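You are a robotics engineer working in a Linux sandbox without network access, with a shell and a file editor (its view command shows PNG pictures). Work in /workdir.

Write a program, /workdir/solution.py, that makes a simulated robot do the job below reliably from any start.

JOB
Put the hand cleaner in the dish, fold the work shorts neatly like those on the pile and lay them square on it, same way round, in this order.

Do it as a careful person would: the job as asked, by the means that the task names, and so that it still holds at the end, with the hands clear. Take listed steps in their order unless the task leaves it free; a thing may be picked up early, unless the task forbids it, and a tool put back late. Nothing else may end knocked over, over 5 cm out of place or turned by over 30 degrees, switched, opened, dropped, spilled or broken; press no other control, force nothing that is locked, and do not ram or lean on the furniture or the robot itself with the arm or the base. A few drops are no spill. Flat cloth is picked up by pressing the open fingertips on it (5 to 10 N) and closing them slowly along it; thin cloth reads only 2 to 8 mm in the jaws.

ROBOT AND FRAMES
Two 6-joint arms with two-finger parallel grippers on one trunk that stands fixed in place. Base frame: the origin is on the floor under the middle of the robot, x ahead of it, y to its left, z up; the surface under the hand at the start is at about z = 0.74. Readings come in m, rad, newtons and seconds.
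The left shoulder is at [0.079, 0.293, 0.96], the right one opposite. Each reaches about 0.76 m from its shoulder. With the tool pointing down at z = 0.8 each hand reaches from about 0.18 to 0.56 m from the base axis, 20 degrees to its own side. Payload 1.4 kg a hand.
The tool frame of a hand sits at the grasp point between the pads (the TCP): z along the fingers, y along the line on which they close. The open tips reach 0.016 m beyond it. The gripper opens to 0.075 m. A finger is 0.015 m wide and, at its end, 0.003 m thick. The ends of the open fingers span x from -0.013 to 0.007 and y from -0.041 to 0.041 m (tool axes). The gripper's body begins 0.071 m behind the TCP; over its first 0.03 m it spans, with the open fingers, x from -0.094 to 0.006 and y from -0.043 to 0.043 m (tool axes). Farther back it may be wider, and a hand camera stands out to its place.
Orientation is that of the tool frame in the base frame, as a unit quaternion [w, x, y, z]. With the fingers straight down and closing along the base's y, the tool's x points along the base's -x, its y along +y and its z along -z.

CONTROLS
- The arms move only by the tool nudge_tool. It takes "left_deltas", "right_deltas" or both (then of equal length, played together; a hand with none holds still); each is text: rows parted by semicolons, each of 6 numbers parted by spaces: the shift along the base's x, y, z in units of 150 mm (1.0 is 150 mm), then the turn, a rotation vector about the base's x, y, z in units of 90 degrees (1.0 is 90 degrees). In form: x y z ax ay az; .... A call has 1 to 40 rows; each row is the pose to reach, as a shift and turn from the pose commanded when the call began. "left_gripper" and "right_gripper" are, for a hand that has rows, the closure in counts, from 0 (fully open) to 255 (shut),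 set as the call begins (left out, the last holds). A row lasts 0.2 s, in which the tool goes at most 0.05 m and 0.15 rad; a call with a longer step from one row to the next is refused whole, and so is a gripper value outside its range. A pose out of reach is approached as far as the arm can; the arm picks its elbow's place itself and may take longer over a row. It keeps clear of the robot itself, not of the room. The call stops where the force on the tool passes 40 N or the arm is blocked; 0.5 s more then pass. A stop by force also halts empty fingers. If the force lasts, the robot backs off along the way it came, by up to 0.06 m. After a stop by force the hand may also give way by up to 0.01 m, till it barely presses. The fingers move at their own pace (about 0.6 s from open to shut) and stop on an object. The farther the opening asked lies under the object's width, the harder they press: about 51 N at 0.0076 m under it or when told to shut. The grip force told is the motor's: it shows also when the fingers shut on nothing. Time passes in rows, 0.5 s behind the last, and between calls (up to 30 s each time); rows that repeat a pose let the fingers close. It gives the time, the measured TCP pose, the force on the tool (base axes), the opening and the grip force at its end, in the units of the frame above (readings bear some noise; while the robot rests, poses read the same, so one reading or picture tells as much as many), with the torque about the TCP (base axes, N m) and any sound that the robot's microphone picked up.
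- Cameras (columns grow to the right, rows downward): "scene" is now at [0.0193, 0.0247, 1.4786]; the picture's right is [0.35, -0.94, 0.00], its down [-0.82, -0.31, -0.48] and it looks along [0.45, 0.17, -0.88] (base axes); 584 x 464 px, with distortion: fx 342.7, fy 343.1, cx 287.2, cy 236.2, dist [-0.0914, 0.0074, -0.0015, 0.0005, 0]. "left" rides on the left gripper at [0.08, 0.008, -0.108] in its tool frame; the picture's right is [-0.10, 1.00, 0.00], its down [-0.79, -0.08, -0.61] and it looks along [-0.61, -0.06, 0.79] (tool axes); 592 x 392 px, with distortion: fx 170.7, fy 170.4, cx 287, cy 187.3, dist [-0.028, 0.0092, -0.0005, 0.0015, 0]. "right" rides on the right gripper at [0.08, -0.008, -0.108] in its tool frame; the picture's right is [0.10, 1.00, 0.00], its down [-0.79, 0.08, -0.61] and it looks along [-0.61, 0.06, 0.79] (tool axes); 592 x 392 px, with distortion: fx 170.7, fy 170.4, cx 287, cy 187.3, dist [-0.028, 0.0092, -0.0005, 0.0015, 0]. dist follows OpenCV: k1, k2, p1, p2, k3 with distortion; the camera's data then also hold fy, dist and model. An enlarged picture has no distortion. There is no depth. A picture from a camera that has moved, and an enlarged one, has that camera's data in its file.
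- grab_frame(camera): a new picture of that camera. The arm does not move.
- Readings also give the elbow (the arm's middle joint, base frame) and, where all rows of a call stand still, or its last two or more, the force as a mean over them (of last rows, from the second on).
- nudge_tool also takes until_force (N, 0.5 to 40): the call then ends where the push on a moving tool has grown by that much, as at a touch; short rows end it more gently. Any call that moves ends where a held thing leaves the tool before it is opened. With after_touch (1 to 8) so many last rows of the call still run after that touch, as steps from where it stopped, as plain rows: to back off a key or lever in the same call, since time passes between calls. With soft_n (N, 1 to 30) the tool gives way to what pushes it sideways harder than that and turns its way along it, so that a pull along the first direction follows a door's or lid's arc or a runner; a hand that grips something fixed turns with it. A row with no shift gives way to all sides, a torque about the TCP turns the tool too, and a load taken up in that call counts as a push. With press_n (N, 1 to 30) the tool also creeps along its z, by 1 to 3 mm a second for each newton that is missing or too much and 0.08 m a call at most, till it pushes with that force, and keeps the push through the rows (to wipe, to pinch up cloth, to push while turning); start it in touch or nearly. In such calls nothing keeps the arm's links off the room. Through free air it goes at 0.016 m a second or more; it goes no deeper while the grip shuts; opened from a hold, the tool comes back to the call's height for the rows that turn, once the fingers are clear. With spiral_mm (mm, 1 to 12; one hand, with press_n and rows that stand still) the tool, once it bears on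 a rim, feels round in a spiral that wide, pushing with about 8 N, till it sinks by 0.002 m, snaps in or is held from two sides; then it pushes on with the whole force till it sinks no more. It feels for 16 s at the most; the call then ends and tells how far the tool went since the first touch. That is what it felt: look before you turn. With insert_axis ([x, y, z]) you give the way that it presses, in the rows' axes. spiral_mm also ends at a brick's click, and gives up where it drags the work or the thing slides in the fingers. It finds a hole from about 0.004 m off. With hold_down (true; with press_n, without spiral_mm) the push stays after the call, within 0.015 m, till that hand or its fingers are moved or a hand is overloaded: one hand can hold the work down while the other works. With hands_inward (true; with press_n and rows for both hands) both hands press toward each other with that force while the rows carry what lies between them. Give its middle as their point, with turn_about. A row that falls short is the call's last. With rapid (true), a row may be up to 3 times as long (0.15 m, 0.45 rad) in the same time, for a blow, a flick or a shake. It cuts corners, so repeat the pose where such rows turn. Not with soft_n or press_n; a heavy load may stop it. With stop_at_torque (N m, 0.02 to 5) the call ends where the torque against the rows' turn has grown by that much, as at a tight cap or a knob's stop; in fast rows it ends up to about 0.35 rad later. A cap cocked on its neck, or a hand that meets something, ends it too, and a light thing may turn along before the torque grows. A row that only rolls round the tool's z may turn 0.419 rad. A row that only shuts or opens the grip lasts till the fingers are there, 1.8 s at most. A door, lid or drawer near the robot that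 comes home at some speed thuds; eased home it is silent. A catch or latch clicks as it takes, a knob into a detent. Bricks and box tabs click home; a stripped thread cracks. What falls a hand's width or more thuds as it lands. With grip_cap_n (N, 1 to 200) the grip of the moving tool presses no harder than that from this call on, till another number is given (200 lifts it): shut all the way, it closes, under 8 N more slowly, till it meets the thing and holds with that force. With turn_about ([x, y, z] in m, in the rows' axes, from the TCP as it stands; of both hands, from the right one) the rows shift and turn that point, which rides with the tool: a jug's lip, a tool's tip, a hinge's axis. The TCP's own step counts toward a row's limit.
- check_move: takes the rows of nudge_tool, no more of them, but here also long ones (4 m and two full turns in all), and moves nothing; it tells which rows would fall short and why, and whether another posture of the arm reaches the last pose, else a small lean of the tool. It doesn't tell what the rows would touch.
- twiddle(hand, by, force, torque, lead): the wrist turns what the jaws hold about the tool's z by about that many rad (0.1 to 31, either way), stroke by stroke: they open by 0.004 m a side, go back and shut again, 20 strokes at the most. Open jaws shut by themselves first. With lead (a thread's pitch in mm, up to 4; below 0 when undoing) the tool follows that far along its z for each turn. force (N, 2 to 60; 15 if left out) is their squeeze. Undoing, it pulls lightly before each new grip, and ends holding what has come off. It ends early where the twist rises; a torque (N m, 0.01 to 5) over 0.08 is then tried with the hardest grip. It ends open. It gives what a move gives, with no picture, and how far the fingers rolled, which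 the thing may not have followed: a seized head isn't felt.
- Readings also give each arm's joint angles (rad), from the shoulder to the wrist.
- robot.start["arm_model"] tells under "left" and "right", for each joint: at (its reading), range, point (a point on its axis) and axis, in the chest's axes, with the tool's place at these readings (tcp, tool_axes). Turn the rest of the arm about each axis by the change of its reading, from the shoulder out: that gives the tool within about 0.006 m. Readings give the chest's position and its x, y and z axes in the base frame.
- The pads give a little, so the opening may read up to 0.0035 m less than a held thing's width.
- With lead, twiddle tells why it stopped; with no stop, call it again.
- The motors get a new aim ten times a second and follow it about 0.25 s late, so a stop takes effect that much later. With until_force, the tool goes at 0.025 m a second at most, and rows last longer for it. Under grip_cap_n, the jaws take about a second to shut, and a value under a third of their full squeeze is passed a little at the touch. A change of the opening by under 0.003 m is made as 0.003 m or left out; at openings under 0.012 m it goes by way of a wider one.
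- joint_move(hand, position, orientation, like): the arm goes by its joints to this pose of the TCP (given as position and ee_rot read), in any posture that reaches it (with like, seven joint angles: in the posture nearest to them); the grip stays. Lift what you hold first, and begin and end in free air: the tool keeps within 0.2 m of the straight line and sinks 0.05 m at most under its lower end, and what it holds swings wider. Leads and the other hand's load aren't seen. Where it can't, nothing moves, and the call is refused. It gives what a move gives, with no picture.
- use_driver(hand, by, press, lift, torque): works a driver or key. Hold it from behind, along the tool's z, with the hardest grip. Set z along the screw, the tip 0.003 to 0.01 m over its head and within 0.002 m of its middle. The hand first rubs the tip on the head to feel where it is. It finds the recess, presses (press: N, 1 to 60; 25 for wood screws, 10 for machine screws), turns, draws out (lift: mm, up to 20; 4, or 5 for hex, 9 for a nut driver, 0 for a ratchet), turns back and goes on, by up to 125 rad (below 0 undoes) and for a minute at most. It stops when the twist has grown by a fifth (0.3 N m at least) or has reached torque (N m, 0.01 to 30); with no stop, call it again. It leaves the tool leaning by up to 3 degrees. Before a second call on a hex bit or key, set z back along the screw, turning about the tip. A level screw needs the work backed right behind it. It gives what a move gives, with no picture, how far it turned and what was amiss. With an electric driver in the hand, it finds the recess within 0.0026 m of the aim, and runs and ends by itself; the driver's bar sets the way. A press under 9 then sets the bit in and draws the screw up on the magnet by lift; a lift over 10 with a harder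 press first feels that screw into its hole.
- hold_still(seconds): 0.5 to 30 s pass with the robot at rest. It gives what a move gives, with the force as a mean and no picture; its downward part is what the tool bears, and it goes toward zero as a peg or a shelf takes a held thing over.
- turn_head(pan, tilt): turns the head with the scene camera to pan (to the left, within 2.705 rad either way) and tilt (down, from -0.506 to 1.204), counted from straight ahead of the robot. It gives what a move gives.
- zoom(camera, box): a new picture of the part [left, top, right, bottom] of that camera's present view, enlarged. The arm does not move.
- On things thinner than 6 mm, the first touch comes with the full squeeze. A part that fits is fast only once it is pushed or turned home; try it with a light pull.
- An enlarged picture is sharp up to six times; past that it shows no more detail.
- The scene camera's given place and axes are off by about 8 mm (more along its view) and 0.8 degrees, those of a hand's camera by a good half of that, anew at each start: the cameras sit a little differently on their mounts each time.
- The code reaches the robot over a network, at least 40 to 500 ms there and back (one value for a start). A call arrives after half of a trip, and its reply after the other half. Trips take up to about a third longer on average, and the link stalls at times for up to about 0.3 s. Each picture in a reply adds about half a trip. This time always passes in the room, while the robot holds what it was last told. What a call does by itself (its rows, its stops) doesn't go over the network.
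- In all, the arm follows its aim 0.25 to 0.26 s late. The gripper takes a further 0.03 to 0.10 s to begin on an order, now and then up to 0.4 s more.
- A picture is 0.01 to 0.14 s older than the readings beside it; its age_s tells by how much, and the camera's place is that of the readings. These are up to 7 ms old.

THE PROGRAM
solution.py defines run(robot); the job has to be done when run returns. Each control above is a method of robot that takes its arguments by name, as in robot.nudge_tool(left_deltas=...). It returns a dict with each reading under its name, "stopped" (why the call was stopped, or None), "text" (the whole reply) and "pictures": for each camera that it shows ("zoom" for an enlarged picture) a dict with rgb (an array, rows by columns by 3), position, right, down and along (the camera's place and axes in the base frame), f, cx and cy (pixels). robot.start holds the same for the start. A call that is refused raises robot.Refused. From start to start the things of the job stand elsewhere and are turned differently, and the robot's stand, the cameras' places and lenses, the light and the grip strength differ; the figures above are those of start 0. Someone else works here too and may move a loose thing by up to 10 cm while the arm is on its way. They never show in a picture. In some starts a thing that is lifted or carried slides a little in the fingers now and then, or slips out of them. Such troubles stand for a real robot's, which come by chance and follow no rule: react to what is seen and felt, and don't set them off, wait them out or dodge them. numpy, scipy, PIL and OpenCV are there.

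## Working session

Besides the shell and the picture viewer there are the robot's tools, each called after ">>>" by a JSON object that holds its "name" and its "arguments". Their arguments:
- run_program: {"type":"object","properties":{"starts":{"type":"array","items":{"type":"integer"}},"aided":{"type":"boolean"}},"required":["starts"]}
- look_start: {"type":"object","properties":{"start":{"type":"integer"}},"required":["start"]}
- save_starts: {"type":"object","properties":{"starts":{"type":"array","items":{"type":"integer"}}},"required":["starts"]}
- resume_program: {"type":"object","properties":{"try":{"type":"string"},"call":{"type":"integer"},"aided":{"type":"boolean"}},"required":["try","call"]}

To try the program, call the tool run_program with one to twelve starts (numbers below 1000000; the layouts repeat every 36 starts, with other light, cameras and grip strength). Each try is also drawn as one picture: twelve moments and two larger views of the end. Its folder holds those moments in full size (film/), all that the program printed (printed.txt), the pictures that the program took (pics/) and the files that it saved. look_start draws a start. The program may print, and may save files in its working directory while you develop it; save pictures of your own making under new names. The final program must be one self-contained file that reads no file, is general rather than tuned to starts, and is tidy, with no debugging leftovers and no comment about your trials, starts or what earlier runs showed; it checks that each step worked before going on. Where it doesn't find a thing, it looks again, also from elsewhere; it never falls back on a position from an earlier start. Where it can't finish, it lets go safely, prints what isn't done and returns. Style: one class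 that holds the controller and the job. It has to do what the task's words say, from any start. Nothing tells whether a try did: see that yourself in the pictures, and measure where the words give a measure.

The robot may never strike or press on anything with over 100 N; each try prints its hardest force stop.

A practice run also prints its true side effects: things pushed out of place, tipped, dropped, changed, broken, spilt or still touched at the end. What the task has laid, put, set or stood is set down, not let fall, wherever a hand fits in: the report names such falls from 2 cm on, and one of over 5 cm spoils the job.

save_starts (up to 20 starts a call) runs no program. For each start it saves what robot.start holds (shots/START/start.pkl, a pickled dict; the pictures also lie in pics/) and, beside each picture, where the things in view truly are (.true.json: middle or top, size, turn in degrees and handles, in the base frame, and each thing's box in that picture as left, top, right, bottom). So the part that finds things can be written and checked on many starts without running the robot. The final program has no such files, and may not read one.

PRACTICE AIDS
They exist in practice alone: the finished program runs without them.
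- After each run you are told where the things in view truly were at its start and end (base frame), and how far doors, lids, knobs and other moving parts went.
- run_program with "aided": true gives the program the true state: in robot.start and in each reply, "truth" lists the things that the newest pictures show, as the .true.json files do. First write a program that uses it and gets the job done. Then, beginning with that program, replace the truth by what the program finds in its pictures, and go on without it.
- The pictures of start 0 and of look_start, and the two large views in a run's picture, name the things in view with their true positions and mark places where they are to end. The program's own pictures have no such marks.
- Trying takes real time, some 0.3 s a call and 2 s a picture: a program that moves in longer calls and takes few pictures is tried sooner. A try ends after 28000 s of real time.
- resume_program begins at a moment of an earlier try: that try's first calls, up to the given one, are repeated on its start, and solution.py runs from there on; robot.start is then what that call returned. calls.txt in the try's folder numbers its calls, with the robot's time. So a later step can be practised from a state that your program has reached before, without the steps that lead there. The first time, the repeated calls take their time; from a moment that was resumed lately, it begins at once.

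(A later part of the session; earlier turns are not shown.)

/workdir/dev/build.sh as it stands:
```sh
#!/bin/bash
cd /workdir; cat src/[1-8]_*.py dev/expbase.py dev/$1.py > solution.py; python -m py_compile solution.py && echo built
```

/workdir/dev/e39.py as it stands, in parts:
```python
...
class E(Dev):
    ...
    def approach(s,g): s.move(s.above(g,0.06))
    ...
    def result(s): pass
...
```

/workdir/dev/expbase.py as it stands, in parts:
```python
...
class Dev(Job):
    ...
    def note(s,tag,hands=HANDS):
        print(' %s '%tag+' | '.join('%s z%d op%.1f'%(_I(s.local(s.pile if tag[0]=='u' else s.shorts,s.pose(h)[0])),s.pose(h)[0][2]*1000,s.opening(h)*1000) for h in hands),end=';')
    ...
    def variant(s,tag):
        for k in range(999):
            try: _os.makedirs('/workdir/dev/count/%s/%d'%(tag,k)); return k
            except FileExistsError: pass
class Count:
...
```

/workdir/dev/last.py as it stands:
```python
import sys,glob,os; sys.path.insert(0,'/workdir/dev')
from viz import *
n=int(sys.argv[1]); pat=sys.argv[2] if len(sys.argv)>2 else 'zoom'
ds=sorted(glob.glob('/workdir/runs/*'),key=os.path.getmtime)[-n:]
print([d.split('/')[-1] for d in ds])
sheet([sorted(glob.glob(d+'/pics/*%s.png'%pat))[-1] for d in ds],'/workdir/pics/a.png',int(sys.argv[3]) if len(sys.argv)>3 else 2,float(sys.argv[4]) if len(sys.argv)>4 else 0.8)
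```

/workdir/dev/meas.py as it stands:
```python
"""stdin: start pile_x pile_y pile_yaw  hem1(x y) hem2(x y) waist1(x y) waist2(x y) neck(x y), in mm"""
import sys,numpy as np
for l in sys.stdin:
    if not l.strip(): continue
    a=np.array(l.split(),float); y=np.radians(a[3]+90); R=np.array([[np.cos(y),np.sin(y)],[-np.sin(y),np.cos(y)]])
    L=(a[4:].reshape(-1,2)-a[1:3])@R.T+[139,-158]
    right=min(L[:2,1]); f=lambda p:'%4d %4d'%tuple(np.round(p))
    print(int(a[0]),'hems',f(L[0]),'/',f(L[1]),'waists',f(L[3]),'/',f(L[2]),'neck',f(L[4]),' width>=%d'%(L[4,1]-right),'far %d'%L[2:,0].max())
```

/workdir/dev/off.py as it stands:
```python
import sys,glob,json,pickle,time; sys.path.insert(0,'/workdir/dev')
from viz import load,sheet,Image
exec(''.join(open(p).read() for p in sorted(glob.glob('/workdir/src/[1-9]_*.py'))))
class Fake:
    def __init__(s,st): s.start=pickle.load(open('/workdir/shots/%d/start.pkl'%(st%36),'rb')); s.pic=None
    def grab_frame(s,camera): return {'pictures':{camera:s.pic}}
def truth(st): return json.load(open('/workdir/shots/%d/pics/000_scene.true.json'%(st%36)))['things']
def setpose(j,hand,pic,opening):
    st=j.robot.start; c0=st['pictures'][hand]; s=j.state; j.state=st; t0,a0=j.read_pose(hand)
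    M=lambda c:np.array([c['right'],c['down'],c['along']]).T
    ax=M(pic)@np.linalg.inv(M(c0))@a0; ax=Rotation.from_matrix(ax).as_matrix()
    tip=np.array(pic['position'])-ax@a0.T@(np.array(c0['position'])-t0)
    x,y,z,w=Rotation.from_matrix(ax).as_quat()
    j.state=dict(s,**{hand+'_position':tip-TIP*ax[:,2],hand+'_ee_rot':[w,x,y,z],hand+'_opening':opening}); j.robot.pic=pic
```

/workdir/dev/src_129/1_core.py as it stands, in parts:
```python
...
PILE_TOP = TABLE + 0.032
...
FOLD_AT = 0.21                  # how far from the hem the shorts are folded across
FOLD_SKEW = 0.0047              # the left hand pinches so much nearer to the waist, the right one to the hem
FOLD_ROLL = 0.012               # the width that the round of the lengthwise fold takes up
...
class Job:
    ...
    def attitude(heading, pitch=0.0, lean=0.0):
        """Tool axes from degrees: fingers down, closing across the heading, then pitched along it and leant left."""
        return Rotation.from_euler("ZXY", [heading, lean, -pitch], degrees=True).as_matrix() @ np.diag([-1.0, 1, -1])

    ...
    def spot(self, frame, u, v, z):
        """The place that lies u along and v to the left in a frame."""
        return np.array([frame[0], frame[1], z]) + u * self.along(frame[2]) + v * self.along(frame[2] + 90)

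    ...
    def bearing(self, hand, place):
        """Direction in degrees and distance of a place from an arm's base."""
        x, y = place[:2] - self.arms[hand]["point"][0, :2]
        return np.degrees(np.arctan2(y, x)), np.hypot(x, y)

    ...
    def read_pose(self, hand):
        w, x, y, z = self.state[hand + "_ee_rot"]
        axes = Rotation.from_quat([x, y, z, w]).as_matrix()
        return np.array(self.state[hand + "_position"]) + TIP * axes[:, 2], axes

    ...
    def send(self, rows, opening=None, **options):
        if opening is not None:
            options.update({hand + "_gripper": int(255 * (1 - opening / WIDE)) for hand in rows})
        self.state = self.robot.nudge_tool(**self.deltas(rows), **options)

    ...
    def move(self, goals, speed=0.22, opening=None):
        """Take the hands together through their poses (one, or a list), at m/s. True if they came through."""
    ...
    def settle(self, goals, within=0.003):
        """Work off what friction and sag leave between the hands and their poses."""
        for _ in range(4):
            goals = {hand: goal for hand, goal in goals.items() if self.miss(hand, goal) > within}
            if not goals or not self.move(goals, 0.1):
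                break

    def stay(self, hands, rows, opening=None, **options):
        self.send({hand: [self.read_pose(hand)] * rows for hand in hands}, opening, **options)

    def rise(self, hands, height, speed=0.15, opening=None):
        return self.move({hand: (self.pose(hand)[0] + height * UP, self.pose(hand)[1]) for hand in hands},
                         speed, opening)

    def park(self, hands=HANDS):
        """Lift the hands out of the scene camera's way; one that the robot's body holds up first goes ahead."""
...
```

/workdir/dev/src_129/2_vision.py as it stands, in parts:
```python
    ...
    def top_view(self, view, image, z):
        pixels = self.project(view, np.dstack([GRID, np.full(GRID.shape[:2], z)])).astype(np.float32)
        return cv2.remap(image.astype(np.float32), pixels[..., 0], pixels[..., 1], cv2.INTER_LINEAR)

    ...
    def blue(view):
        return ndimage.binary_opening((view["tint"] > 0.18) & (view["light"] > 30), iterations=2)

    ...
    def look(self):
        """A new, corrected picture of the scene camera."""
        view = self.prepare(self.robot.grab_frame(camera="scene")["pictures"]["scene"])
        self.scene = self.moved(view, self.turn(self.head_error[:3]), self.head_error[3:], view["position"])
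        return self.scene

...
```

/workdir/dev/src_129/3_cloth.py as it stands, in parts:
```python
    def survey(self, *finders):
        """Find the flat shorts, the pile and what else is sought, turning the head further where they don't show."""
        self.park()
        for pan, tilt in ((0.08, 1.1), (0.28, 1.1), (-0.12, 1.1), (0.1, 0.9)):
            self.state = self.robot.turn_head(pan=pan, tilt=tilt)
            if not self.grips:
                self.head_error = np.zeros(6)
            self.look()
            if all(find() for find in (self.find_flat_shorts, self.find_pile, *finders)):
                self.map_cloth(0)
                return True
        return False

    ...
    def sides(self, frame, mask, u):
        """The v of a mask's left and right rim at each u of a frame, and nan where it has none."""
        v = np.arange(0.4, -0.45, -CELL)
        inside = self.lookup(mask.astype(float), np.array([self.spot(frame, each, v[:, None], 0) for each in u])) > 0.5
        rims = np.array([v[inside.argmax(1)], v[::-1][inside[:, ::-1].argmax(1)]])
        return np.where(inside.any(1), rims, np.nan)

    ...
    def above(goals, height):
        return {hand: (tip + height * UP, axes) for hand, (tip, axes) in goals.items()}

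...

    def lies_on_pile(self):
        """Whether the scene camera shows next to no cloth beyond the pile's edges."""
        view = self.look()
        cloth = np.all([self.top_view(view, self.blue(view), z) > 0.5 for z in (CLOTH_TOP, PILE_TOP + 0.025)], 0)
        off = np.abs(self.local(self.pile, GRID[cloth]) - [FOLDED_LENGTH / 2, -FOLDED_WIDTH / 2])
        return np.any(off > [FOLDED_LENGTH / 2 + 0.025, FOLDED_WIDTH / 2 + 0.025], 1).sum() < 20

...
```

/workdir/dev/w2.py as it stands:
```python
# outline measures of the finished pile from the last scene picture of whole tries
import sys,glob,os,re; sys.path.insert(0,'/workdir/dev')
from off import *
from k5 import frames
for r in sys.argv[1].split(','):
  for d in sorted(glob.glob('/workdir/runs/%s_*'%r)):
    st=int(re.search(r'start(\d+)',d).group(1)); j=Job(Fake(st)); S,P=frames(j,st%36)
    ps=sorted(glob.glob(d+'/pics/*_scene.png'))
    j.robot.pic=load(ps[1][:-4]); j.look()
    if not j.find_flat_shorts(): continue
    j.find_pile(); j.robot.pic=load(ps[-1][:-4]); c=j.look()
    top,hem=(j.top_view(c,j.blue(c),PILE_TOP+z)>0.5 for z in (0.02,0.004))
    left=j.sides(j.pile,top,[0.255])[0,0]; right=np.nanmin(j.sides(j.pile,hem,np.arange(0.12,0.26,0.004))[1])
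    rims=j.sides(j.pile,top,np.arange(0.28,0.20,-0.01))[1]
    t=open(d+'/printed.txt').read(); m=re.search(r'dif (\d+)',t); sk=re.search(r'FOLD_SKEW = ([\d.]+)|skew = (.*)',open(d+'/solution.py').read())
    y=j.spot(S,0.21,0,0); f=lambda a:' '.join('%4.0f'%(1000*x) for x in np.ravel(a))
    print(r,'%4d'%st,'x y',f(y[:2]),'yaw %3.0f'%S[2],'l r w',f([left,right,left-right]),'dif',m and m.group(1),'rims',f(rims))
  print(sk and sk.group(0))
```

```bash
cd /workdir; grep -l "'skew'" runs/*/printed.txt | while read f; do echo $f $(grep -o "{[^}]*}" $f | head -1) $(grep -o "dif -\?[0-9]*" $f); done; for r in 095 101 107 116 122; do d=$(ls -d runs/${r}_* | head -1); echo $r $(grep -E "FOLD_SKEW =|^ +skew = " $d/solution.py | cut -c1-110) $(cat runs/${r}_*/printed.txt | grep -o "dif -\?[0-9]*" | cut -c5- | tr '\n' ' '); done
```

```text
095 FOLD_SKEW = 0.004 # the left hand pinches so much nearer to the waist, the right one to the hem 141 113 113 120 127 121 117
101 FOLD_SKEW = 0.004 # the left hand pinches so much nearer to the waist, the right one to the hem 112 138 129 108 83 117 103 113
107 FOLD_SKEW = 0.0055 # the left hand pinches so much nearer to the waist, the right one to the hem 103 124 136 139 126 127 123 136 119 114
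116 FOLD_SKEW = 0.0055 # the left hand pinches so much nearer to the waist, the right one to the hem 114 115 121 125 129 128 134 129 129 139 146
122 skew = np.interp(self.spot(self.shorts, FOLD_AT, 0, 0)[1], [0.15, 0.35], [0.003, 0.007]) 130 133 130 105 121 139 140 127 107 112 109 116
```

```bash
cd /workdir/dev; cat > e40.py <<'EOF'
VARIANTS=[dict(n=4),dict(n=8)]
TAG='e40a'
class E(Dev):
    def save(s,n): pass
def run(robot):
    st=1016 if robot.start['time_s']<160 else 1023
    s=E(Count(robot),load='/workdir/dev/state_%d.pkl'%st); s.V=VARIANTS[s.variant(TAG+str(st))%len(VARIANTS)]; print(s.V,end='')
    start,end=s.spot(s.pile,0.17,-0.18,PILE_TOP+0.012),s.spot(s.pile,0.205,-0.16,PILE_TOP+0.012)
    axes=s.attitude(s.bearing('right',start)[0],10)
    g={'right':(start,axes)}
    s.approach(g); s.move(s.above(g,0.02),0.1,0.02); s.settle(s.above(g,0.018)); s.move(g,0.04)
    press=dict(press_n=s.V['n'],insert_axis=[0,0,-1])
    s.stay(g,3,**press); s.note('u0',['right'])
    tip,ax=s.read_pose('right')
    s.send({'right':[(tip+(end-start)*t,ax) for t in np.linspace(0.125,1,8)]},**press); s.note('u1',['right'])
    s.rise(g,0.07,0.1); s.park(); s.result()
EOF
./build.sh e40
```

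```text
built
```

>>> {"name": "resume_program", "arguments": {"try": "129_start1016", "call": 117, "aided": true}}

```text
start 1016: the program ran to its end; ended at 166 s after 10 calls; force stops 0; side effects: none; picture: runs/150_start1016/film.png
truly, at the start (base frame, m): hand cleaner middle [0.371, -0.239, 0.798], turned -90.0 degrees; dish top [0.637, -0.09, 0.744], turned -113.0 degrees; blue work shorts middle [0.468, 0.24, 0.743], its own corners (two of the hem, then the upper outer ends) [[0.214, 0.544, 0.746], [0.247, -0.089, 0.746], [0.72, 0.054, 0.747], [0.699, 0.447, 0.751]], the middle of its top edge [0.71, 0.252, 0.742], 100% lying open; folded blue shorts middle [0.375, -0.283, 0.764], turned -89.0 degrees; folded blue shorts middle [0.355, -0.286, 0.748], turned -92.0 degrees; dish middle [0.637, -0.09, 0.75], turned -113.0 degrees
truly, at the end (base frame, m): hand cleaner middle [0.64, -0.087, 0.77], turned -63.0 degrees; dish top [0.637, -0.09, 0.744], turned -113.0 degrees; blue work shorts middle [0.365, -0.255, 0.781], its own corners (two of the hem, then the upper outer ends) [[0.427, -0.435, 0.773], [0.444, -0.43, 0.783], [0.518, -0.307, 0.774], [0.489, -0.33, 0.785]], the middle of its top edge [0.512, -0.135, 0.796], 31% lying open; folded blue shorts middle [0.373, -0.282, 0.764], turned -89.0 degrees; folded blue shorts middle [0.354, -0.286, 0.748], turned -92.0 degrees
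{'n': 4} u0 172 -180 z782 op20.0; u1 185 -170 z780 op20.0; RESULT hems 188 -311 / 205 -306 waists 252 -207 / 282 -184 neck 279 -12 top 0.807 m 204 dif 122
```

>>> {"name": "resume_program", "arguments": {"try": "129_start1023", "call": 108, "aided": true}}

```text
start 1023: the program ran to its end; ended at 189 s after 9 calls; force stops 0; side effects: none; picture: runs/151_start1023/film.png
truly, at the start (base frame, m): hand cleaner middle [0.321, -0.339, 0.798], turned -92.0 degrees; dish top [0.6, -0.253, 0.744], turned -65.0 degrees; blue work shorts middle [0.418, 0.19, 0.743], its own corners (two of the hem, then the upper outer ends) [[0.164, 0.494, 0.746], [0.197, -0.139, 0.746], [0.67, 0.004, 0.747], [0.649, 0.397, 0.751]], the middle of its top edge [0.66, 0.202, 0.742], 100% lying open; folded blue shorts middle [0.323, -0.383, 0.764], turned -91.0 degrees; folded blue shorts middle [0.303, -0.383, 0.748], turned -94.0 degrees
truly, at the end (base frame, m): hand cleaner middle [0.599, -0.248, 0.77], turned -40.0 degrees; dish top [0.6, -0.253, 0.744], turned -65.0 degrees; blue work shorts middle [0.308, -0.354, 0.781], its own corners (two of the hem, then the upper outer ends) [[0.352, -0.518, 0.773], [0.381, -0.531, 0.772], [0.464, -0.402, 0.776], [0.436, -0.436, 0.784]], the middle of its top edge [0.459, -0.24, 0.792], 32% lying open; folded blue shorts middle [0.323, -0.383, 0.764], turned -91.0 degrees
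{'n': 4} u0 172 -181 z782 op19.5; u1 186 -169 z781 op19.5; RESULT hems 170 -292 / 200 -305 waists 253 -209 / 280 -175 neck 272 -13 top 0.806 m 202 dif 130
```

```bash
cd /workdir; python - <<'EOF'
import glob
def sub(old,new):
    hits=[p for p in glob.glob('src/*.py') if old in open(p).read()]
    assert len(hits)==1,(old,hits); t=open(hits[0]).read(); assert t.count(old)==1; open(hits[0],'w').write(t.replace(old,new))
sub('FOLD_SKEW = 0.0047              #','FOLD_SKEW = 0.003               #')
sub('''    def lies_on_pile(self):
''','''    def top_is_askew(self):
        """Whether the top ply has slid back to the right, which shows as a step in the waistband's right end."""
        view = self.look()
        cloth = self.top_view(view, self.blue(view), PILE_TOP + 0.02) > 0.5
        far, near = self.sides(self.pile, cloth, [0.26, 0.23])[1]
        return far < -0.14 and near > -0.24 and far - near > 0.024

    def stroke_top(self):
        """Slide the top ply ahead and to the left under lightly pressed fingertips."""
        place = self.spot(self.pile, 0.17, -0.18, PILE_TOP + 0.012)
        way = self.spot(self.pile, 0.215, -0.155, place[2]) - place
        goal = {"right": (place, self.attitude(self.bearing("right", place)[0], 10))}
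        press = dict(press_n=4, insert_axis=[0, 0, -1])
        self.approach(goal)
        self.move(self.above(goal, 0.02), 0.1, 0.02)
        self.settle(self.above(goal, 0.018))
        self.move(goal, 0.04)
        self.stay(goal, 3, **press)
        tip, axes = self.read_pose("right")
        self.send({"right": [(tip + share * way, axes) for share in np.linspace(0.1, 1, 10)]}, **press)
        self.rise(goal, 0.07, 0.1)
        self.park()

    def lies_on_pile(self):
''')
sub('''        self.park()
        return self.lies_on_pile()
''','''        self.park()
        for _ in range(3):
            if not self.top_is_askew():
                break
            self.stroke_top()
        return self.lies_on_pile()
''')
EOF
cat > dev/e41.py <<'EOF'
class E(Dev):
    def save(s,n): pass
def run(robot):
    st=1016 if robot.start['time_s']<160 else 1023
    s=E(Count(robot),load='/workdir/dev/state_%d.pkl'%st)
    for _ in range(3):
        if not s.top_is_askew(): break
        s.stroke_top(); s.result()
    print(s.lies_on_pile()); s.result()
EOF
dev/build.sh e41
```

```text
built
```

>>> {"name": "resume_program", "arguments": {"try": "129_start1016", "call": 117, "aided": true}}

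```text
start 1016: the program ran to its end; ended at 168 s after 14 calls; force stops 0; side effects: none; picture: runs/152_start1016/film.png
truly, at the start (base frame, m): hand cleaner middle [0.371, -0.239, 0.798], turned -90.0 degrees; dish top [0.637, -0.09, 0.744], turned -113.0 degrees; blue work shorts middle [0.468, 0.24, 0.743], its own corners (two of the hem, then the upper outer ends) [[0.214, 0.544, 0.746], [0.247, -0.089, 0.746], [0.72, 0.054, 0.747], [0.699, 0.447, 0.751]], the middle of its top edge [0.71, 0.252, 0.742], 100% lying open; folded blue shorts middle [0.375, -0.283, 0.764], turned -89.0 degrees; folded blue shorts middle [0.355, -0.286, 0.748], turned -92.0 degrees; dish middle [0.637, -0.09, 0.75], turned -113.0 degrees
truly, at the end (base frame, m): hand cleaner middle [0.64, -0.087, 0.77], turned -63.0 degrees; dish top [0.637, -0.09, 0.744], turned -113.0 degrees; blue work shorts middle [0.366, -0.255, 0.781], its own corners (two of the hem, then the upper outer ends) [[0.427, -0.435, 0.773], [0.444, -0.43, 0.783], [0.519, -0.306, 0.774], [0.494, -0.325, 0.786]], the middle of its top edge [0.513, -0.129, 0.793], 31% lying open; folded blue shorts middle [0.373, -0.282, 0.764], turned -89.0 degrees
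 RESULT hems 188 -311 / 205 -306 waists 257 -202 / 283 -184 neck 280 -6 top 0.805 m 204 dif 123
True
 RESULT hems 188 -311 / 205 -306 waists 257 -202 / 283 -184 neck 280 -6 top 0.805 m 204 dif 123
```

>>> {"name": "resume_program", "arguments": {"try": "129_start1023", "call": 108, "aided": true}}

```text
start 1023: the program ran to its end; ended at 192 s after 13 calls; force stops 0; side effects: none; picture: runs/153_start1023/film.png
truly, at the start (base frame, m): hand cleaner middle [0.321, -0.339, 0.798], turned -92.0 degrees; dish top [0.6, -0.253, 0.744], turned -65.0 degrees; blue work shorts middle [0.418, 0.19, 0.743], its own corners (two of the hem, then the upper outer ends) [[0.164, 0.494, 0.746], [0.197, -0.139, 0.746], [0.67, 0.004, 0.747], [0.649, 0.397, 0.751]], the middle of its top edge [0.66, 0.202, 0.742], 100% lying open; folded blue shorts middle [0.323, -0.383, 0.764], turned -91.0 degrees; folded blue shorts middle [0.303, -0.383, 0.748], turned -94.0 degrees
truly, at the end (base frame, m): hand cleaner middle [0.599, -0.248, 0.77], turned -40.0 degrees; dish top [0.6, -0.253, 0.744], turned -65.0 degrees; blue work shorts middle [0.311, -0.352, 0.781], its own corners (two of the hem, then the upper outer ends) [[0.352, -0.518, 0.773], [0.381, -0.531, 0.772], [0.468, -0.397, 0.775], [0.447, -0.428, 0.784]], the middle of its top edge [0.463, -0.232, 0.792], 32% lying open; folded blue shorts middle [0.323, -0.383, 0.764], turned -91.0 degrees
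 RESULT hems 170 -292 / 200 -305 waists 264 -201 / 284 -169 neck 276 -5 top 0.807 m 200 dif 135
True
 RESULT hems 170 -292 / 200 -305 waists 264 -201 / 284 -169 neck 276 -5 top 0.807 m 200 dif 135
```

```bash
cd /workdir/dev; python last.py 2 zoom 2 1.0
```

```text
['152_start1016', '153_start1023']
```

View /workdir/pics/a.png

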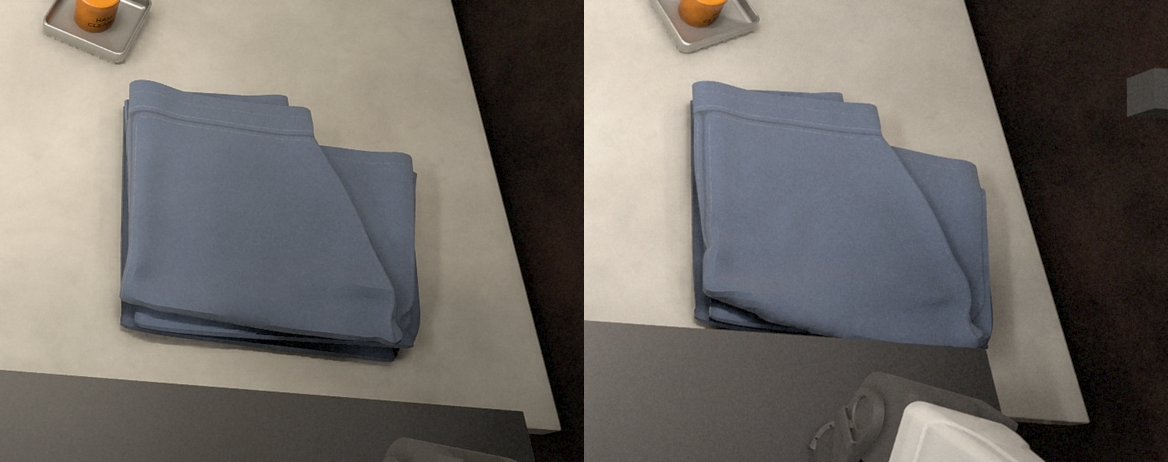

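```bash
cd /workdir; sed -i 's/way = self.spot(self.pile, 0.215, -0.155, place\[2\]) - place/way = self.spot(self.pile, 0.228, -0.148, place[2]) - place/' src/*.py; grep -n "0.228" src/*.py; dev/build.sh e41
```

```text
src/3_cloth.py:330:        way = self.spot(self.pile, 0.228, -0.148, place[2]) - place
built
```

>>> {"name": "resume_program", "arguments": {"try": "129_start1016", "call": 117, "aided": true}}

```text
start 1016: the program ran to its end; ended at 167 s after 14 calls; force stops 0; side effects: none; picture: runs/154_start1016/film.png
truly, at the start (base frame, m): hand cleaner middle [0.371, -0.239, 0.798], turned -90.0 degrees; dish top [0.637, -0.09, 0.744], turned -113.0 degrees; blue work shorts middle [0.468, 0.24, 0.743], its own corners (two of the hem, then the upper outer ends) [[0.214, 0.544, 0.746], [0.247, -0.089, 0.746], [0.72, 0.054, 0.747], [0.699, 0.447, 0.751]], the middle of its top edge [0.71, 0.252, 0.742], 100% lying open; folded blue shorts middle [0.375, -0.283, 0.764], turned -89.0 degrees; folded blue shorts middle [0.355, -0.286, 0.748], turned -92.0 degrees; dish middle [0.637, -0.09, 0.75], turned -113.0 degrees
truly, at the end (base frame, m): hand cleaner middle [0.64, -0.087, 0.77], turned -63.0 degrees; dish top [0.637, -0.09, 0.744], turned -113.0 degrees; blue work shorts middle [0.369, -0.254, 0.781], its own corners (two of the hem, then the upper outer ends) [[0.427, -0.435, 0.773], [0.444, -0.43, 0.782], [0.523, -0.304, 0.773], [0.502, -0.319, 0.787]], the middle of its top edge [0.515, -0.124, 0.789], 31% lying open; folded blue shorts middle [0.373, -0.282, 0.764], turned -89.0 degrees; folded blue shorts middle [0.354, -0.286, 0.748], turned -92.0 degrees
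 RESULT hems 188 -311 / 205 -306 waists 265 -196 / 287 -182 neck 282 -1 top 0.805 m 202 dif 125
True
 RESULT hems 188 -311 / 205 -306 waists 265 -196 / 287 -182 neck 282 -1 top 0.805 m 202 dif 125
```

>>> {"name": "resume_program", "arguments": {"try": "129_start1023", "call": 108, "aided": true}}

```text
start 1023: the program ran to its end; ended at 192 s after 13 calls; force stops 0; side effects: none; picture: runs/155_start1023/film.png
truly, at the start (base frame, m): hand cleaner middle [0.321, -0.339, 0.798], turned -92.0 degrees; dish top [0.6, -0.253, 0.744], turned -65.0 degrees; blue work shorts middle [0.418, 0.19, 0.743], its own corners (two of the hem, then the upper outer ends) [[0.164, 0.494, 0.746], [0.197, -0.139, 0.746], [0.67, 0.004, 0.747], [0.649, 0.397, 0.751]], the middle of its top edge [0.66, 0.202, 0.742], 100% lying open; folded blue shorts middle [0.323, -0.383, 0.764], turned -91.0 degrees; folded blue shorts middle [0.303, -0.383, 0.748], turned -94.0 degrees
truly, at the end (base frame, m): hand cleaner middle [0.599, -0.248, 0.77], turned -40.0 degrees; dish top [0.6, -0.253, 0.744], turned -65.0 degrees; blue work shorts middle [0.316, -0.35, 0.781], its own corners (two of the hem, then the upper outer ends) [[0.352, -0.518, 0.773], [0.382, -0.531, 0.772], [0.477, -0.39, 0.773], [0.458, -0.421, 0.784]], the middle of its top edge [0.469, -0.224, 0.791], 32% lying open; folded blue shorts middle [0.323, -0.383, 0.764], turned -91.0 degrees
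 RESULT hems 170 -292 / 201 -305 waists 275 -194 / 293 -162 neck 282 4 top 0.81 m 196 dif 143
True
 RESULT hems 170 -292 / 201 -305 waists 275 -194 / 293 -162 neck 282 4 top 0.81 m 196 dif 143
```

```bash
cd /workdir/dev; python last.py 2 zoom 2 1.0
```

```text
['154_start1016', '155_start1023']
```

View /workdir/pics/a.png

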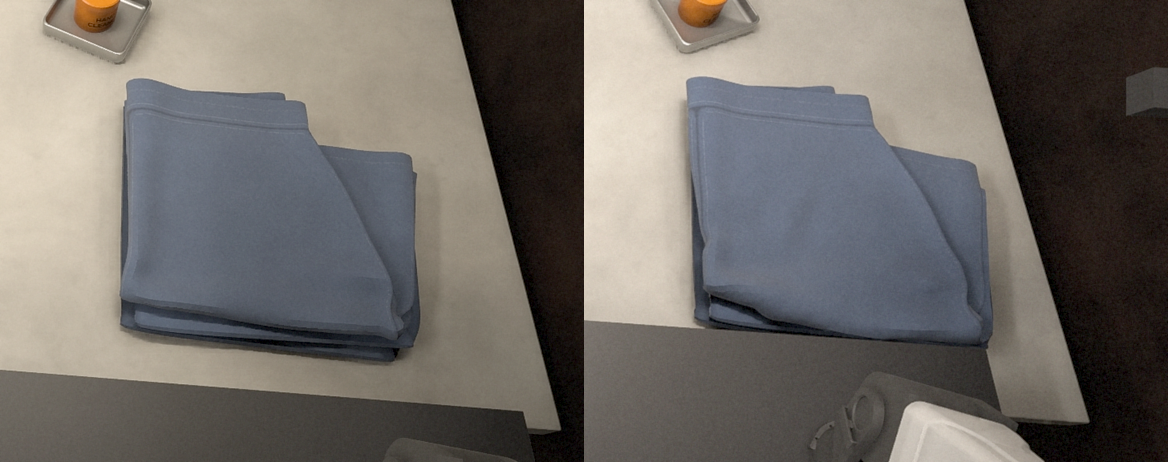

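```bash
cd /workdir; sed -i 's/self.spot(self.pile, 0.228, -0.148, place\[2\])/self.spot(self.pile, 0.218, -0.154, place[2])/' src/*.py; cat src/*.py > solution.py; awk 'length>120' solution.py; python -m py_compile solution.py && cp -r src dev/src_156; grep -n "FOLD_SKEW =\|0.218" solution.py
```

```text
34:FOLD_SKEW = 0.003               # the left hand pinches so much nearer to the waist, the right one to the hem
888:        way = self.spot(self.pile, 0.218, -0.154, place[2]) - place
```

>>> {"name": "run_program", "arguments": {"starts": [1024,1025,1026,1027,1028,1029,1030,1031,1032,1033,1034,1035]}}

```text
start 1024: the program ran to its end; ended at 147 s after 111 calls; force stops 0; side effects: none; picture: runs/156_start1024/film.png
truly, at the start (base frame, m): hand cleaner middle [0.409, -0.234, 0.798], turned -88.0 degrees; dish top [0.633, -0.138, 0.744], turned -93.0 degrees; blue work shorts middle [0.518, 0.29, 0.743], its own corners (two of the hem, then the upper outer ends) [[0.264, 0.594, 0.746], [0.297, -0.039, 0.746], [0.77, 0.104, 0.747], [0.749, 0.496, 0.751]], the middle of its top edge [0.76, 0.302, 0.742], 100% lying open; folded blue shorts middle [0.414, -0.278, 0.764], turned -87.0 degrees; folded blue shorts middle [0.395, -0.28, 0.748], turned -90.0 degrees
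truly, at the end (base frame, m): hand cleaner middle [0.627, -0.138, 0.77], turned -76.0 degrees; dish top [0.633, -0.138, 0.744], turned -93.0 degrees; blue work shorts middle [0.406, -0.25, 0.781], its own corners (two of the hem, then the upper outer ends) [[0.468, -0.439, 0.767], [0.484, -0.432, 0.779], [0.558, -0.287, 0.773], [0.55, -0.296, 0.791]], the middle of its top edge [0.539, -0.106, 0.795], 32% lying open
Done.

start 1025: the program ran to its end; ended at 167 s after 110 calls; force stops 0; side effects: none; picture: runs/156_start1025/film.png
truly, at the start (base frame, m): hand cleaner middle [0.374, -0.354, 0.798], turned -91.0 degrees; dish top [0.623, -0.23, 0.744], turned -93.0 degrees; blue work shorts middle [0.468, 0.14, 0.743], its own corners (two of the hem, then the upper outer ends) [[0.214, 0.444, 0.746], [0.247, -0.189, 0.746], [0.72, -0.046, 0.747], [0.699, 0.347, 0.751]], the middle of its top edge [0.71, 0.153, 0.742], 100% lying open; folded blue shorts middle [0.378, -0.398, 0.764], turned -90.0 degrees; folded blue shorts middle [0.358, -0.4, 0.748], turned -92.0 degrees; dish middle [0.623, -0.23, 0.75], turned -93.0 degrees
truly, at the end (base frame, m): hand cleaner middle [0.622, -0.23, 0.77], turned -52.0 degrees; dish top [0.623, -0.23, 0.744], turned -93.0 degrees; blue work shorts middle [0.364, -0.37, 0.781], its own corners (two of the hem, then the upper outer ends) [[0.429, -0.536, 0.773], [0.458, -0.533, 0.773], [0.513, -0.437, 0.776], [0.503, -0.428, 0.792]], the middle of its top edge [0.513, -0.246, 0.793], 31% lying open; folded blue shorts middle [0.378, -0.398, 0.764], turned -90.0 degrees; folded blue shorts middle [0.358, -0.4, 0.748], turned -92.0 degrees
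Done.

start 1026: the program ran to its end; ended at 156 s after 109 calls; force stops 0; side effects: none; picture: runs/156_start1026/film.png
truly, at the start (base frame, m): hand cleaner middle [0.375, -0.236, 0.798], turned -92.0 degrees; dish top [0.632, -0.189, 0.744], turned -113.0 degrees; blue work shorts middle [0.468, 0.24, 0.743], its own corners (two of the hem, then the upper outer ends) [[0.214, 0.544, 0.746], [0.247, -0.089, 0.746], [0.72, 0.054, 0.747], [0.699, 0.447, 0.751]], the middle of its top edge [0.71, 0.252, 0.742], 100% lying open; folded blue shorts middle [0.378, -0.28, 0.764], turned -91.0 degrees; folded blue shorts middle [0.358, -0.28, 0.748], turned -94.0 degrees
truly, at the end (base frame, m): hand cleaner middle [0.63, -0.194, 0.77], turned -72.0 degrees; dish top [0.632, -0.189, 0.744], turned -113.0 degrees; blue work shorts middle [0.362, -0.248, 0.781], its own corners (two of the hem, then the upper outer ends) [[0.413, -0.424, 0.773], [0.426, -0.427, 0.786], [0.517, -0.312, 0.776], [0.492, -0.323, 0.789]], the middle of its top edge [0.516, -0.132, 0.799], 32% lying open; folded blue shorts middle [0.378, -0.28, 0.764], turned -91.0 degrees
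Done.

start 1027: the program ran to its end; ended at 186 s after 112 calls; force stops 0; side effects: none; picture: runs/156_start1027/film.png
truly, at the start (base frame, m): hand cleaner middle [0.376, -0.229, 0.798], turned -89.0 degrees; dish top [0.719, -0.178, 0.744], turned -105.0 degrees; blue work shorts middle [0.468, 0.24, 0.743], its own corners (two of the hem, then the upper outer ends) [[0.214, 0.544, 0.746], [0.247, -0.089, 0.746], [0.72, 0.054, 0.747], [0.699, 0.447, 0.751]], the middle of its top edge [0.71, 0.252, 0.742], 100% lying open; folded blue shorts middle [0.381, -0.273, 0.764], turned -87.0 degrees; folded blue shorts middle [0.362, -0.275, 0.748], turned -90.0 degrees
truly, at the end (base frame, m): hand cleaner middle [0.722, -0.182, 0.77], turned -72.0 degrees; dish top [0.719, -0.178, 0.744], turned -105.0 degrees; blue work shorts middle [0.367, -0.25, 0.781], its own corners (two of the hem, then the upper outer ends) [[0.436, -0.423, 0.774], [0.462, -0.411, 0.776], [0.52, -0.304, 0.775], [0.51, -0.299, 0.79]], the middle of its top edge [0.507, -0.113, 0.791], 31% lying open; folded blue shorts middle [0.381, -0.273, 0.764], turned -87.0 degrees
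Done.

start 1028: the program ran to its end; ended at 162 s after 114 calls; force stops 0; side effects: none; picture: runs/156_start1028/film.png
truly, at the start (base frame, m): hand cleaner middle [0.306, -0.284, 0.798], turned -89.0 degrees; dish top [0.612, -0.126, 0.744], turned -100.0 degrees; blue work shorts middle [0.418, 0.24, 0.743], its own corners (two of the hem, then the upper outer ends) [[0.164, 0.544, 0.746], [0.197, -0.089, 0.746], [0.67, 0.054, 0.747], [0.649, 0.447, 0.751]], the middle of its top edge [0.66, 0.253, 0.742], 100% lying open; folded blue shorts middle [0.311, -0.328, 0.764], turned -88.0 degrees; folded blue shorts middle [0.291, -0.331, 0.748], turned -91.0 degrees; dish middle [0.612, -0.126, 0.75], turned -100.0 degrees
truly, at the end (base frame, m): hand cleaner middle [0.602, -0.126, 0.77], turned -29.0 degrees; dish top [0.612, -0.126, 0.744], turned -100.0 degrees; blue work shorts middle [0.299, -0.311, 0.781], its own corners (two of the hem, then the upper outer ends) [[0.356, -0.492, 0.758], [0.375, -0.495, 0.772], [0.456, -0.354, 0.774], [0.445, -0.353, 0.791]], the middle of its top edge [0.435, -0.164, 0.79], 32% lying open
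Done.

start 1029: the program ran to its end; ended at 201 s after 120 calls; force stops 0; side effects: none; picture: runs/156_start1029/film.png
truly, at the start (base frame, m): hand cleaner middle [0.312, -0.282, 0.798], turned -88.0 degrees; dish top [0.544, -0.154, 0.744], turned -107.0 degrees; blue work shorts middle [0.418, 0.19, 0.743], its own corners (two of the hem, then the upper outer ends) [[0.164, 0.494, 0.746], [0.197, -0.139, 0.746], [0.67, 0.004, 0.747], [0.649, 0.397, 0.751]], the middle of its top edge [0.66, 0.202, 0.742], 100% lying open; folded blue shorts middle [0.318, -0.326, 0.764], turned -87.0 degrees; folded blue shorts middle [0.299, -0.328, 0.748], turned -90.0 degrees; dish middle [0.544, -0.154, 0.75], turned -107.0 degrees
truly, at the end (base frame, m): hand cleaner middle [0.561, -0.158, 0.77], turned -82.0 degrees; dish top [0.548, -0.159, 0.744], turned -109.0 degrees; blue work shorts middle [0.304, -0.295, 0.783], its own corners (two of the hem, then the upper outer ends) [[0.363, -0.454, 0.773], [0.379, -0.46, 0.777], [0.462, -0.352, 0.775], [0.445, -0.359, 0.79]], the middle of its top edge [0.452, -0.166, 0.788], 29% lying open; folded blue shorts middle [0.318, -0.326, 0.764], turned -87.0 degrees; folded blue shorts middle [0.299, -0.328, 0.748], turned -90.0 degrees
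Done.

start 1030: the program ran to its end; ended at 165 s after 115 calls; force stops 0; side effects: none; picture: runs/156_start1030/film.png
truly, at the start (base frame, m): hand cleaner middle [0.322, -0.266, 0.798], turned -93.0 degrees; dish top [0.666, -0.166, 0.744], turned -125.0 degrees; blue work shorts middle [0.431, 0.295, 0.743], its own corners (two of the hem, then the upper outer ends) [[0.168, 0.591, 0.746], [0.22, -0.041, 0.746], [0.688, 0.117, 0.747], [0.655, 0.508, 0.751]], the middle of its top edge [0.672, 0.314, 0.742], 100% lying open; folded blue shorts middle [0.324, -0.31, 0.764], turned -92.0 degrees; folded blue shorts middle [0.304, -0.309, 0.748], turned -95.0 degrees; dish middle [0.666, -0.166, 0.75], turned -125.0 degrees
truly, at the end (base frame, m): hand cleaner middle [0.664, -0.171, 0.77], turned -24.0 degrees; dish top [0.666, -0.166, 0.744], turned -125.0 degrees; blue work shorts middle [0.309, -0.281, 0.782], its own corners (two of the hem, then the upper outer ends) [[0.349, -0.456, 0.773], [0.391, -0.443, 0.773], [0.458, -0.349, 0.775], [0.437, -0.365, 0.785]], the middle of its top edge [0.466, -0.175, 0.797], 31% lying open; folded blue shorts middle [0.324, -0.31, 0.764], turned -92.0 degrees; folded blue shorts middle [0.304, -0.309, 0.748], turned -95.0 degrees
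Done.

start 1031: the program ran to its end; ended at 173 s after 115 calls; force stops 0; side effects: none; picture: runs/156_start1031/film.png
truly, at the start (base frame, m): hand cleaner middle [0.368, -0.318, 0.798], turned -90.0 degrees; dish top [0.708, -0.249, 0.744], turned -85.0 degrees; blue work shorts middle [0.468, 0.19, 0.743], its own corners (two of the hem, then the upper outer ends) [[0.214, 0.494, 0.746], [0.247, -0.139, 0.746], [0.72, 0.004, 0.747], [0.699, 0.397, 0.751]], the middle of its top edge [0.71, 0.202, 0.742], 100% lying open; folded blue shorts middle [0.372, -0.361, 0.764], turned -88.0 degrees; folded blue shorts middle [0.353, -0.364, 0.748], turned -91.0 degrees
truly, at the end (base frame, m): hand cleaner middle [0.714, -0.254, 0.77], turned -58.0 degrees; dish top [0.708, -0.249, 0.744], turned -85.0 degrees; blue work shorts middle [0.351, -0.342, 0.781], its own corners (two of the hem, then the upper outer ends) [[0.423, -0.521, 0.772], [0.435, -0.515, 0.783], [0.504, -0.387, 0.776], [0.496, -0.399, 0.789]], the middle of its top edge [0.494, -0.206, 0.792], 31% lying open; folded blue shorts middle [0.372, -0.361, 0.764], turned -88.0 degrees
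Done.

start 1032: the program ran to its end; ended at 176 s after 106 calls; force stops 0; side effects: none; picture: runs/156_start1032/film.png
truly, at the start (base frame, m): hand cleaner middle [0.425, -0.244, 0.798], turned -89.0 degrees; dish top [0.691, -0.246, 0.744], turned -118.0 degrees; blue work shorts middle [0.518, 0.24, 0.743], its own corners (two of the hem, then the upper outer ends) [[0.264, 0.544, 0.746], [0.297, -0.089, 0.746], [0.77, 0.054, 0.747], [0.749, 0.446, 0.751]], the middle of its top edge [0.76, 0.252, 0.742], 100% lying open; folded blue shorts middle [0.43, -0.287, 0.764], turned -87.0 degrees; folded blue shorts middle [0.411, -0.289, 0.748], turned -90.0 degrees
truly, at the end (base frame, m): hand cleaner middle [0.69, -0.249, 0.77], turned -92.0 degrees; dish top [0.691, -0.246, 0.744], turned -118.0 degrees; blue work shorts middle [0.416, -0.267, 0.781], its own corners (two of the hem, then the upper outer ends) [[0.46, -0.445, 0.769], [0.51, -0.431, 0.772], [0.577, -0.308, 0.774], [0.568, -0.31, 0.792]], the middle of its top edge [0.556, -0.12, 0.79], 32% lying open
Done.

start 1033: the program ran to its end; ended at 163 s after 113 calls; force stops 0; side effects: none; picture: runs/156_start1033/film.png
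truly, at the start (base frame, m): hand cleaner middle [0.41, -0.282, 0.798], turned -88.0 degrees; dish top [0.719, -0.133, 0.744], turned -68.0 degrees; blue work shorts middle [0.518, 0.19, 0.743], its own corners (two of the hem, then the upper outer ends) [[0.264, 0.494, 0.746], [0.297, -0.139, 0.746], [0.77, 0.004, 0.747], [0.749, 0.396, 0.751]], the middle of its top edge [0.76, 0.202, 0.742], 100% lying open; folded blue shorts middle [0.416, -0.326, 0.764], turned -86.0 degrees; folded blue shorts middle [0.397, -0.327, 0.748], turned -89.0 degrees
truly, at the end (base frame, m): hand cleaner middle [0.716, -0.132, 0.77], turned -65.0 degrees; dish top [0.719, -0.133, 0.744], turned -68.0 degrees; blue work shorts middle [0.392, -0.302, 0.781], its own corners (two of the hem, then the upper outer ends) [[0.459, -0.484, 0.771], [0.484, -0.472, 0.776], [0.544, -0.343, 0.776], [0.54, -0.344, 0.793]], the middle of its top edge [0.53, -0.155, 0.79], 32% lying open; folded blue shorts middle [0.416, -0.326, 0.764], turned -86.0 degrees
Done.

start 1034: the program ran to its end; ended at 155 s after 119 calls; force stops 0; side effects: none; picture: runs/156_start1034/film.png
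truly, at the start (base frame, m): hand cleaner middle [0.372, -0.281, 0.798], turned -93.0 degrees; dish top [0.62, -0.234, 0.744], turned -112.0 degrees; blue work shorts middle [0.468, 0.19, 0.743], its own corners (two of the hem, then the upper outer ends) [[0.214, 0.494, 0.746], [0.247, -0.139, 0.746], [0.72, 0.004, 0.747], [0.699, 0.397, 0.751]], the middle of its top edge [0.71, 0.202, 0.742], 100% lying open; folded blue shorts middle [0.374, -0.325, 0.764], turned -91.0 degrees; folded blue shorts middle [0.354, -0.325, 0.748], turned -94.0 degrees; dish middle [0.62, -0.234, 0.75], turned -112.0 degrees
truly, at the end (base frame, m): hand cleaner middle [0.616, -0.239, 0.77], turned -68.0 degrees; dish top [0.62, -0.234, 0.744], turned -112.0 degrees; blue work shorts middle [0.357, -0.296, 0.781], its own corners (two of the hem, then the upper outer ends) [[0.412, -0.472, 0.773], [0.428, -0.477, 0.772], [0.513, -0.357, 0.776], [0.494, -0.359, 0.792]], the middle of its top edge [0.507, -0.17, 0.791], 32% lying open; folded blue shorts middle [0.374, -0.325, 0.764], turned -91.0 degrees
Done.

start 1035: the program ran to its end; ended at 204 s after 109 calls; force stops 0; side effects: none; picture: runs/156_start1035/film.png
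truly, at the start (base frame, m): hand cleaner middle [0.375, -0.247, 0.798], turned -90.0 degrees; dish top [0.721, -0.192, 0.744], turned -114.0 degrees; blue work shorts middle [0.468, 0.24, 0.743], its own corners (two of the hem, then the upper outer ends) [[0.214, 0.544, 0.746], [0.247, -0.089, 0.746], [0.72, 0.054, 0.747], [0.699, 0.447, 0.751]], the middle of its top edge [0.71, 0.252, 0.742], 100% lying open; folded blue shorts middle [0.379, -0.291, 0.764], turned -89.0 degrees; folded blue shorts middle [0.359, -0.294, 0.748], turned -92.0 degrees; dish middle [0.721, -0.192, 0.75], turned -114.0 degrees
truly, at the end (base frame, m): hand cleaner middle [0.722, -0.196, 0.77], turned -72.0 degrees; dish top [0.721, -0.192, 0.744], turned -114.0 degrees; blue work shorts middle [0.365, -0.267, 0.781], its own corners (two of the hem, then the upper outer ends) [[0.439, -0.445, 0.772], [0.448, -0.443, 0.785], [0.522, -0.307, 0.776], [0.504, -0.321, 0.789]], the middle of its top edge [0.503, -0.128, 0.798], 32% lying open; folded blue shorts middle [0.379, -0.291, 0.764], turned -89.0 degrees
Done.
```

```bash
cd /workdir/dev; python meas.py <<EOF
1024 414 -278 -87 468 -439 484 -432 558 -287 550 -296 539 -106
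1025 378 -398 -90 429 -536 458 -533 513 -437 503 -428 513 -246
1026 378 -280 -91 413 -424 426 -427 517 -312 492 -323 516 -132
1027 381 -273 -87 436 -423 462 -411 520 -304 510 -299 507 -113
1028 311 -328 -88 356 -492 375 -495 456 -354 445 -353 435 -164
1029 318 -326 -87 363 -454 379 -460 462 -352 445 -359 452 -166
1030 324 -310 -92 349 -456 391 -443 458 -349 437 -365 466 -175
1031 372 -361 -88 423 -521 435 -515 504 -387 496 -399 494 -206
1032 430 -287 -87 460 -445 510 -431 577 -308 568 -310 556 -120
1033 416 -326 -86 459 -484 484 -472 544 -343 540 -344 530 -155
1034 374 -325 -91 412 -472 428 -477 513 -357 494 -359 507 -170
1035 379 -291 -89 439 -445 448 -443 522 -307 504 -321 503 -128
EOF
python w2.py 156 | cut -c1-70; python fin.py 156
```

```text
1024 hems  184 -322 /  201 -315 waists  274 -183 /  282 -175 neck  273    7  width>=328 far 282
1025 hems  190 -296 /  219 -293 waists  264 -188 /  274 -197 neck  274   -6  width>=290 far 274
1026 hems  177 -301 /  190 -304 waists  254 -199 /  279 -188 neck  274   -8  width>=296 far 278
1027 hems  186 -311 /  213 -300 waists  266 -191 /  276 -196 neck  273   -5  width>=305 far 276
1028 hems  178 -323 /  197 -327 waists  272 -188 /  283 -189 neck  269    2  width>=328 far 283
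1029 hems  177 -288 /  193 -295 waists  264 -198 /  281 -192 neck  281   -5  width>=289 far 281
1030 hems  169 -303 /  211 -289 waists  254 -209 /  274 -192 neck  276  -18  width>=284 far 276
1031 hems  184 -320 /  197 -314 waists  262 -200 /  270 -189 neck  266   -7  width>=312 far 270
1032 hems  161 -317 /  211 -306 waists  276 -188 /  285 -187 neck  274    2  width>=319 far 284
1033 hems  171 -319 /  197 -308 waists  261 -185 /  266 -184 neck  265    5  width>=323 far 265
1034 hems  180 -304 /  196 -309 waists  260 -190 /  279 -188 neck  269   -1  width>=308 far 278
1035 hems  196 -313 /  205 -311 waists  263 -190 /  282 -176 neck  266    3  width>=315 far 281
156 1024 x y  490  288 yaw   3 l r w   10 -320  330 dif None rims  -12
156 1025 x y  440  138 yaw   3 l r w   -0 -306  306 dif None rims  -34
156 1026 x y  440  238 yaw   3 l r w    2 -310  312 dif None rims  -26
156 1027 x y  440  238 yaw   3 l r w    2 -312  314 dif None rims  nan
156 1028 x y  390  238 yaw   3 l r w    4 -326  330 dif None rims  nan
156 1029 x y  390  188 yaw   3 l r w    4 -296  300 dif None rims  -36
156 1030 x y  403  291 yaw   4 l r w   -0 -308  308 dif None rims  nan
156 1031 x y  440  188 yaw   3 l r w    4 -316  320 dif None rims  nan
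156 1032 x y  490  237 yaw   3 l r w    4 -322  326 dif None rims -174
156 1033 x y  490  187 yaw   3 l r w    6 -320  326 dif None rims  nan
156 1034 x y  440  188 yaw   3 l r w    2 -310  312 dif None rims  nan
156 1035 x y  440  238 yaw   3 l r w    8 -316  324 dif None rims  nan
FOLD_SKEW = 0.003
```

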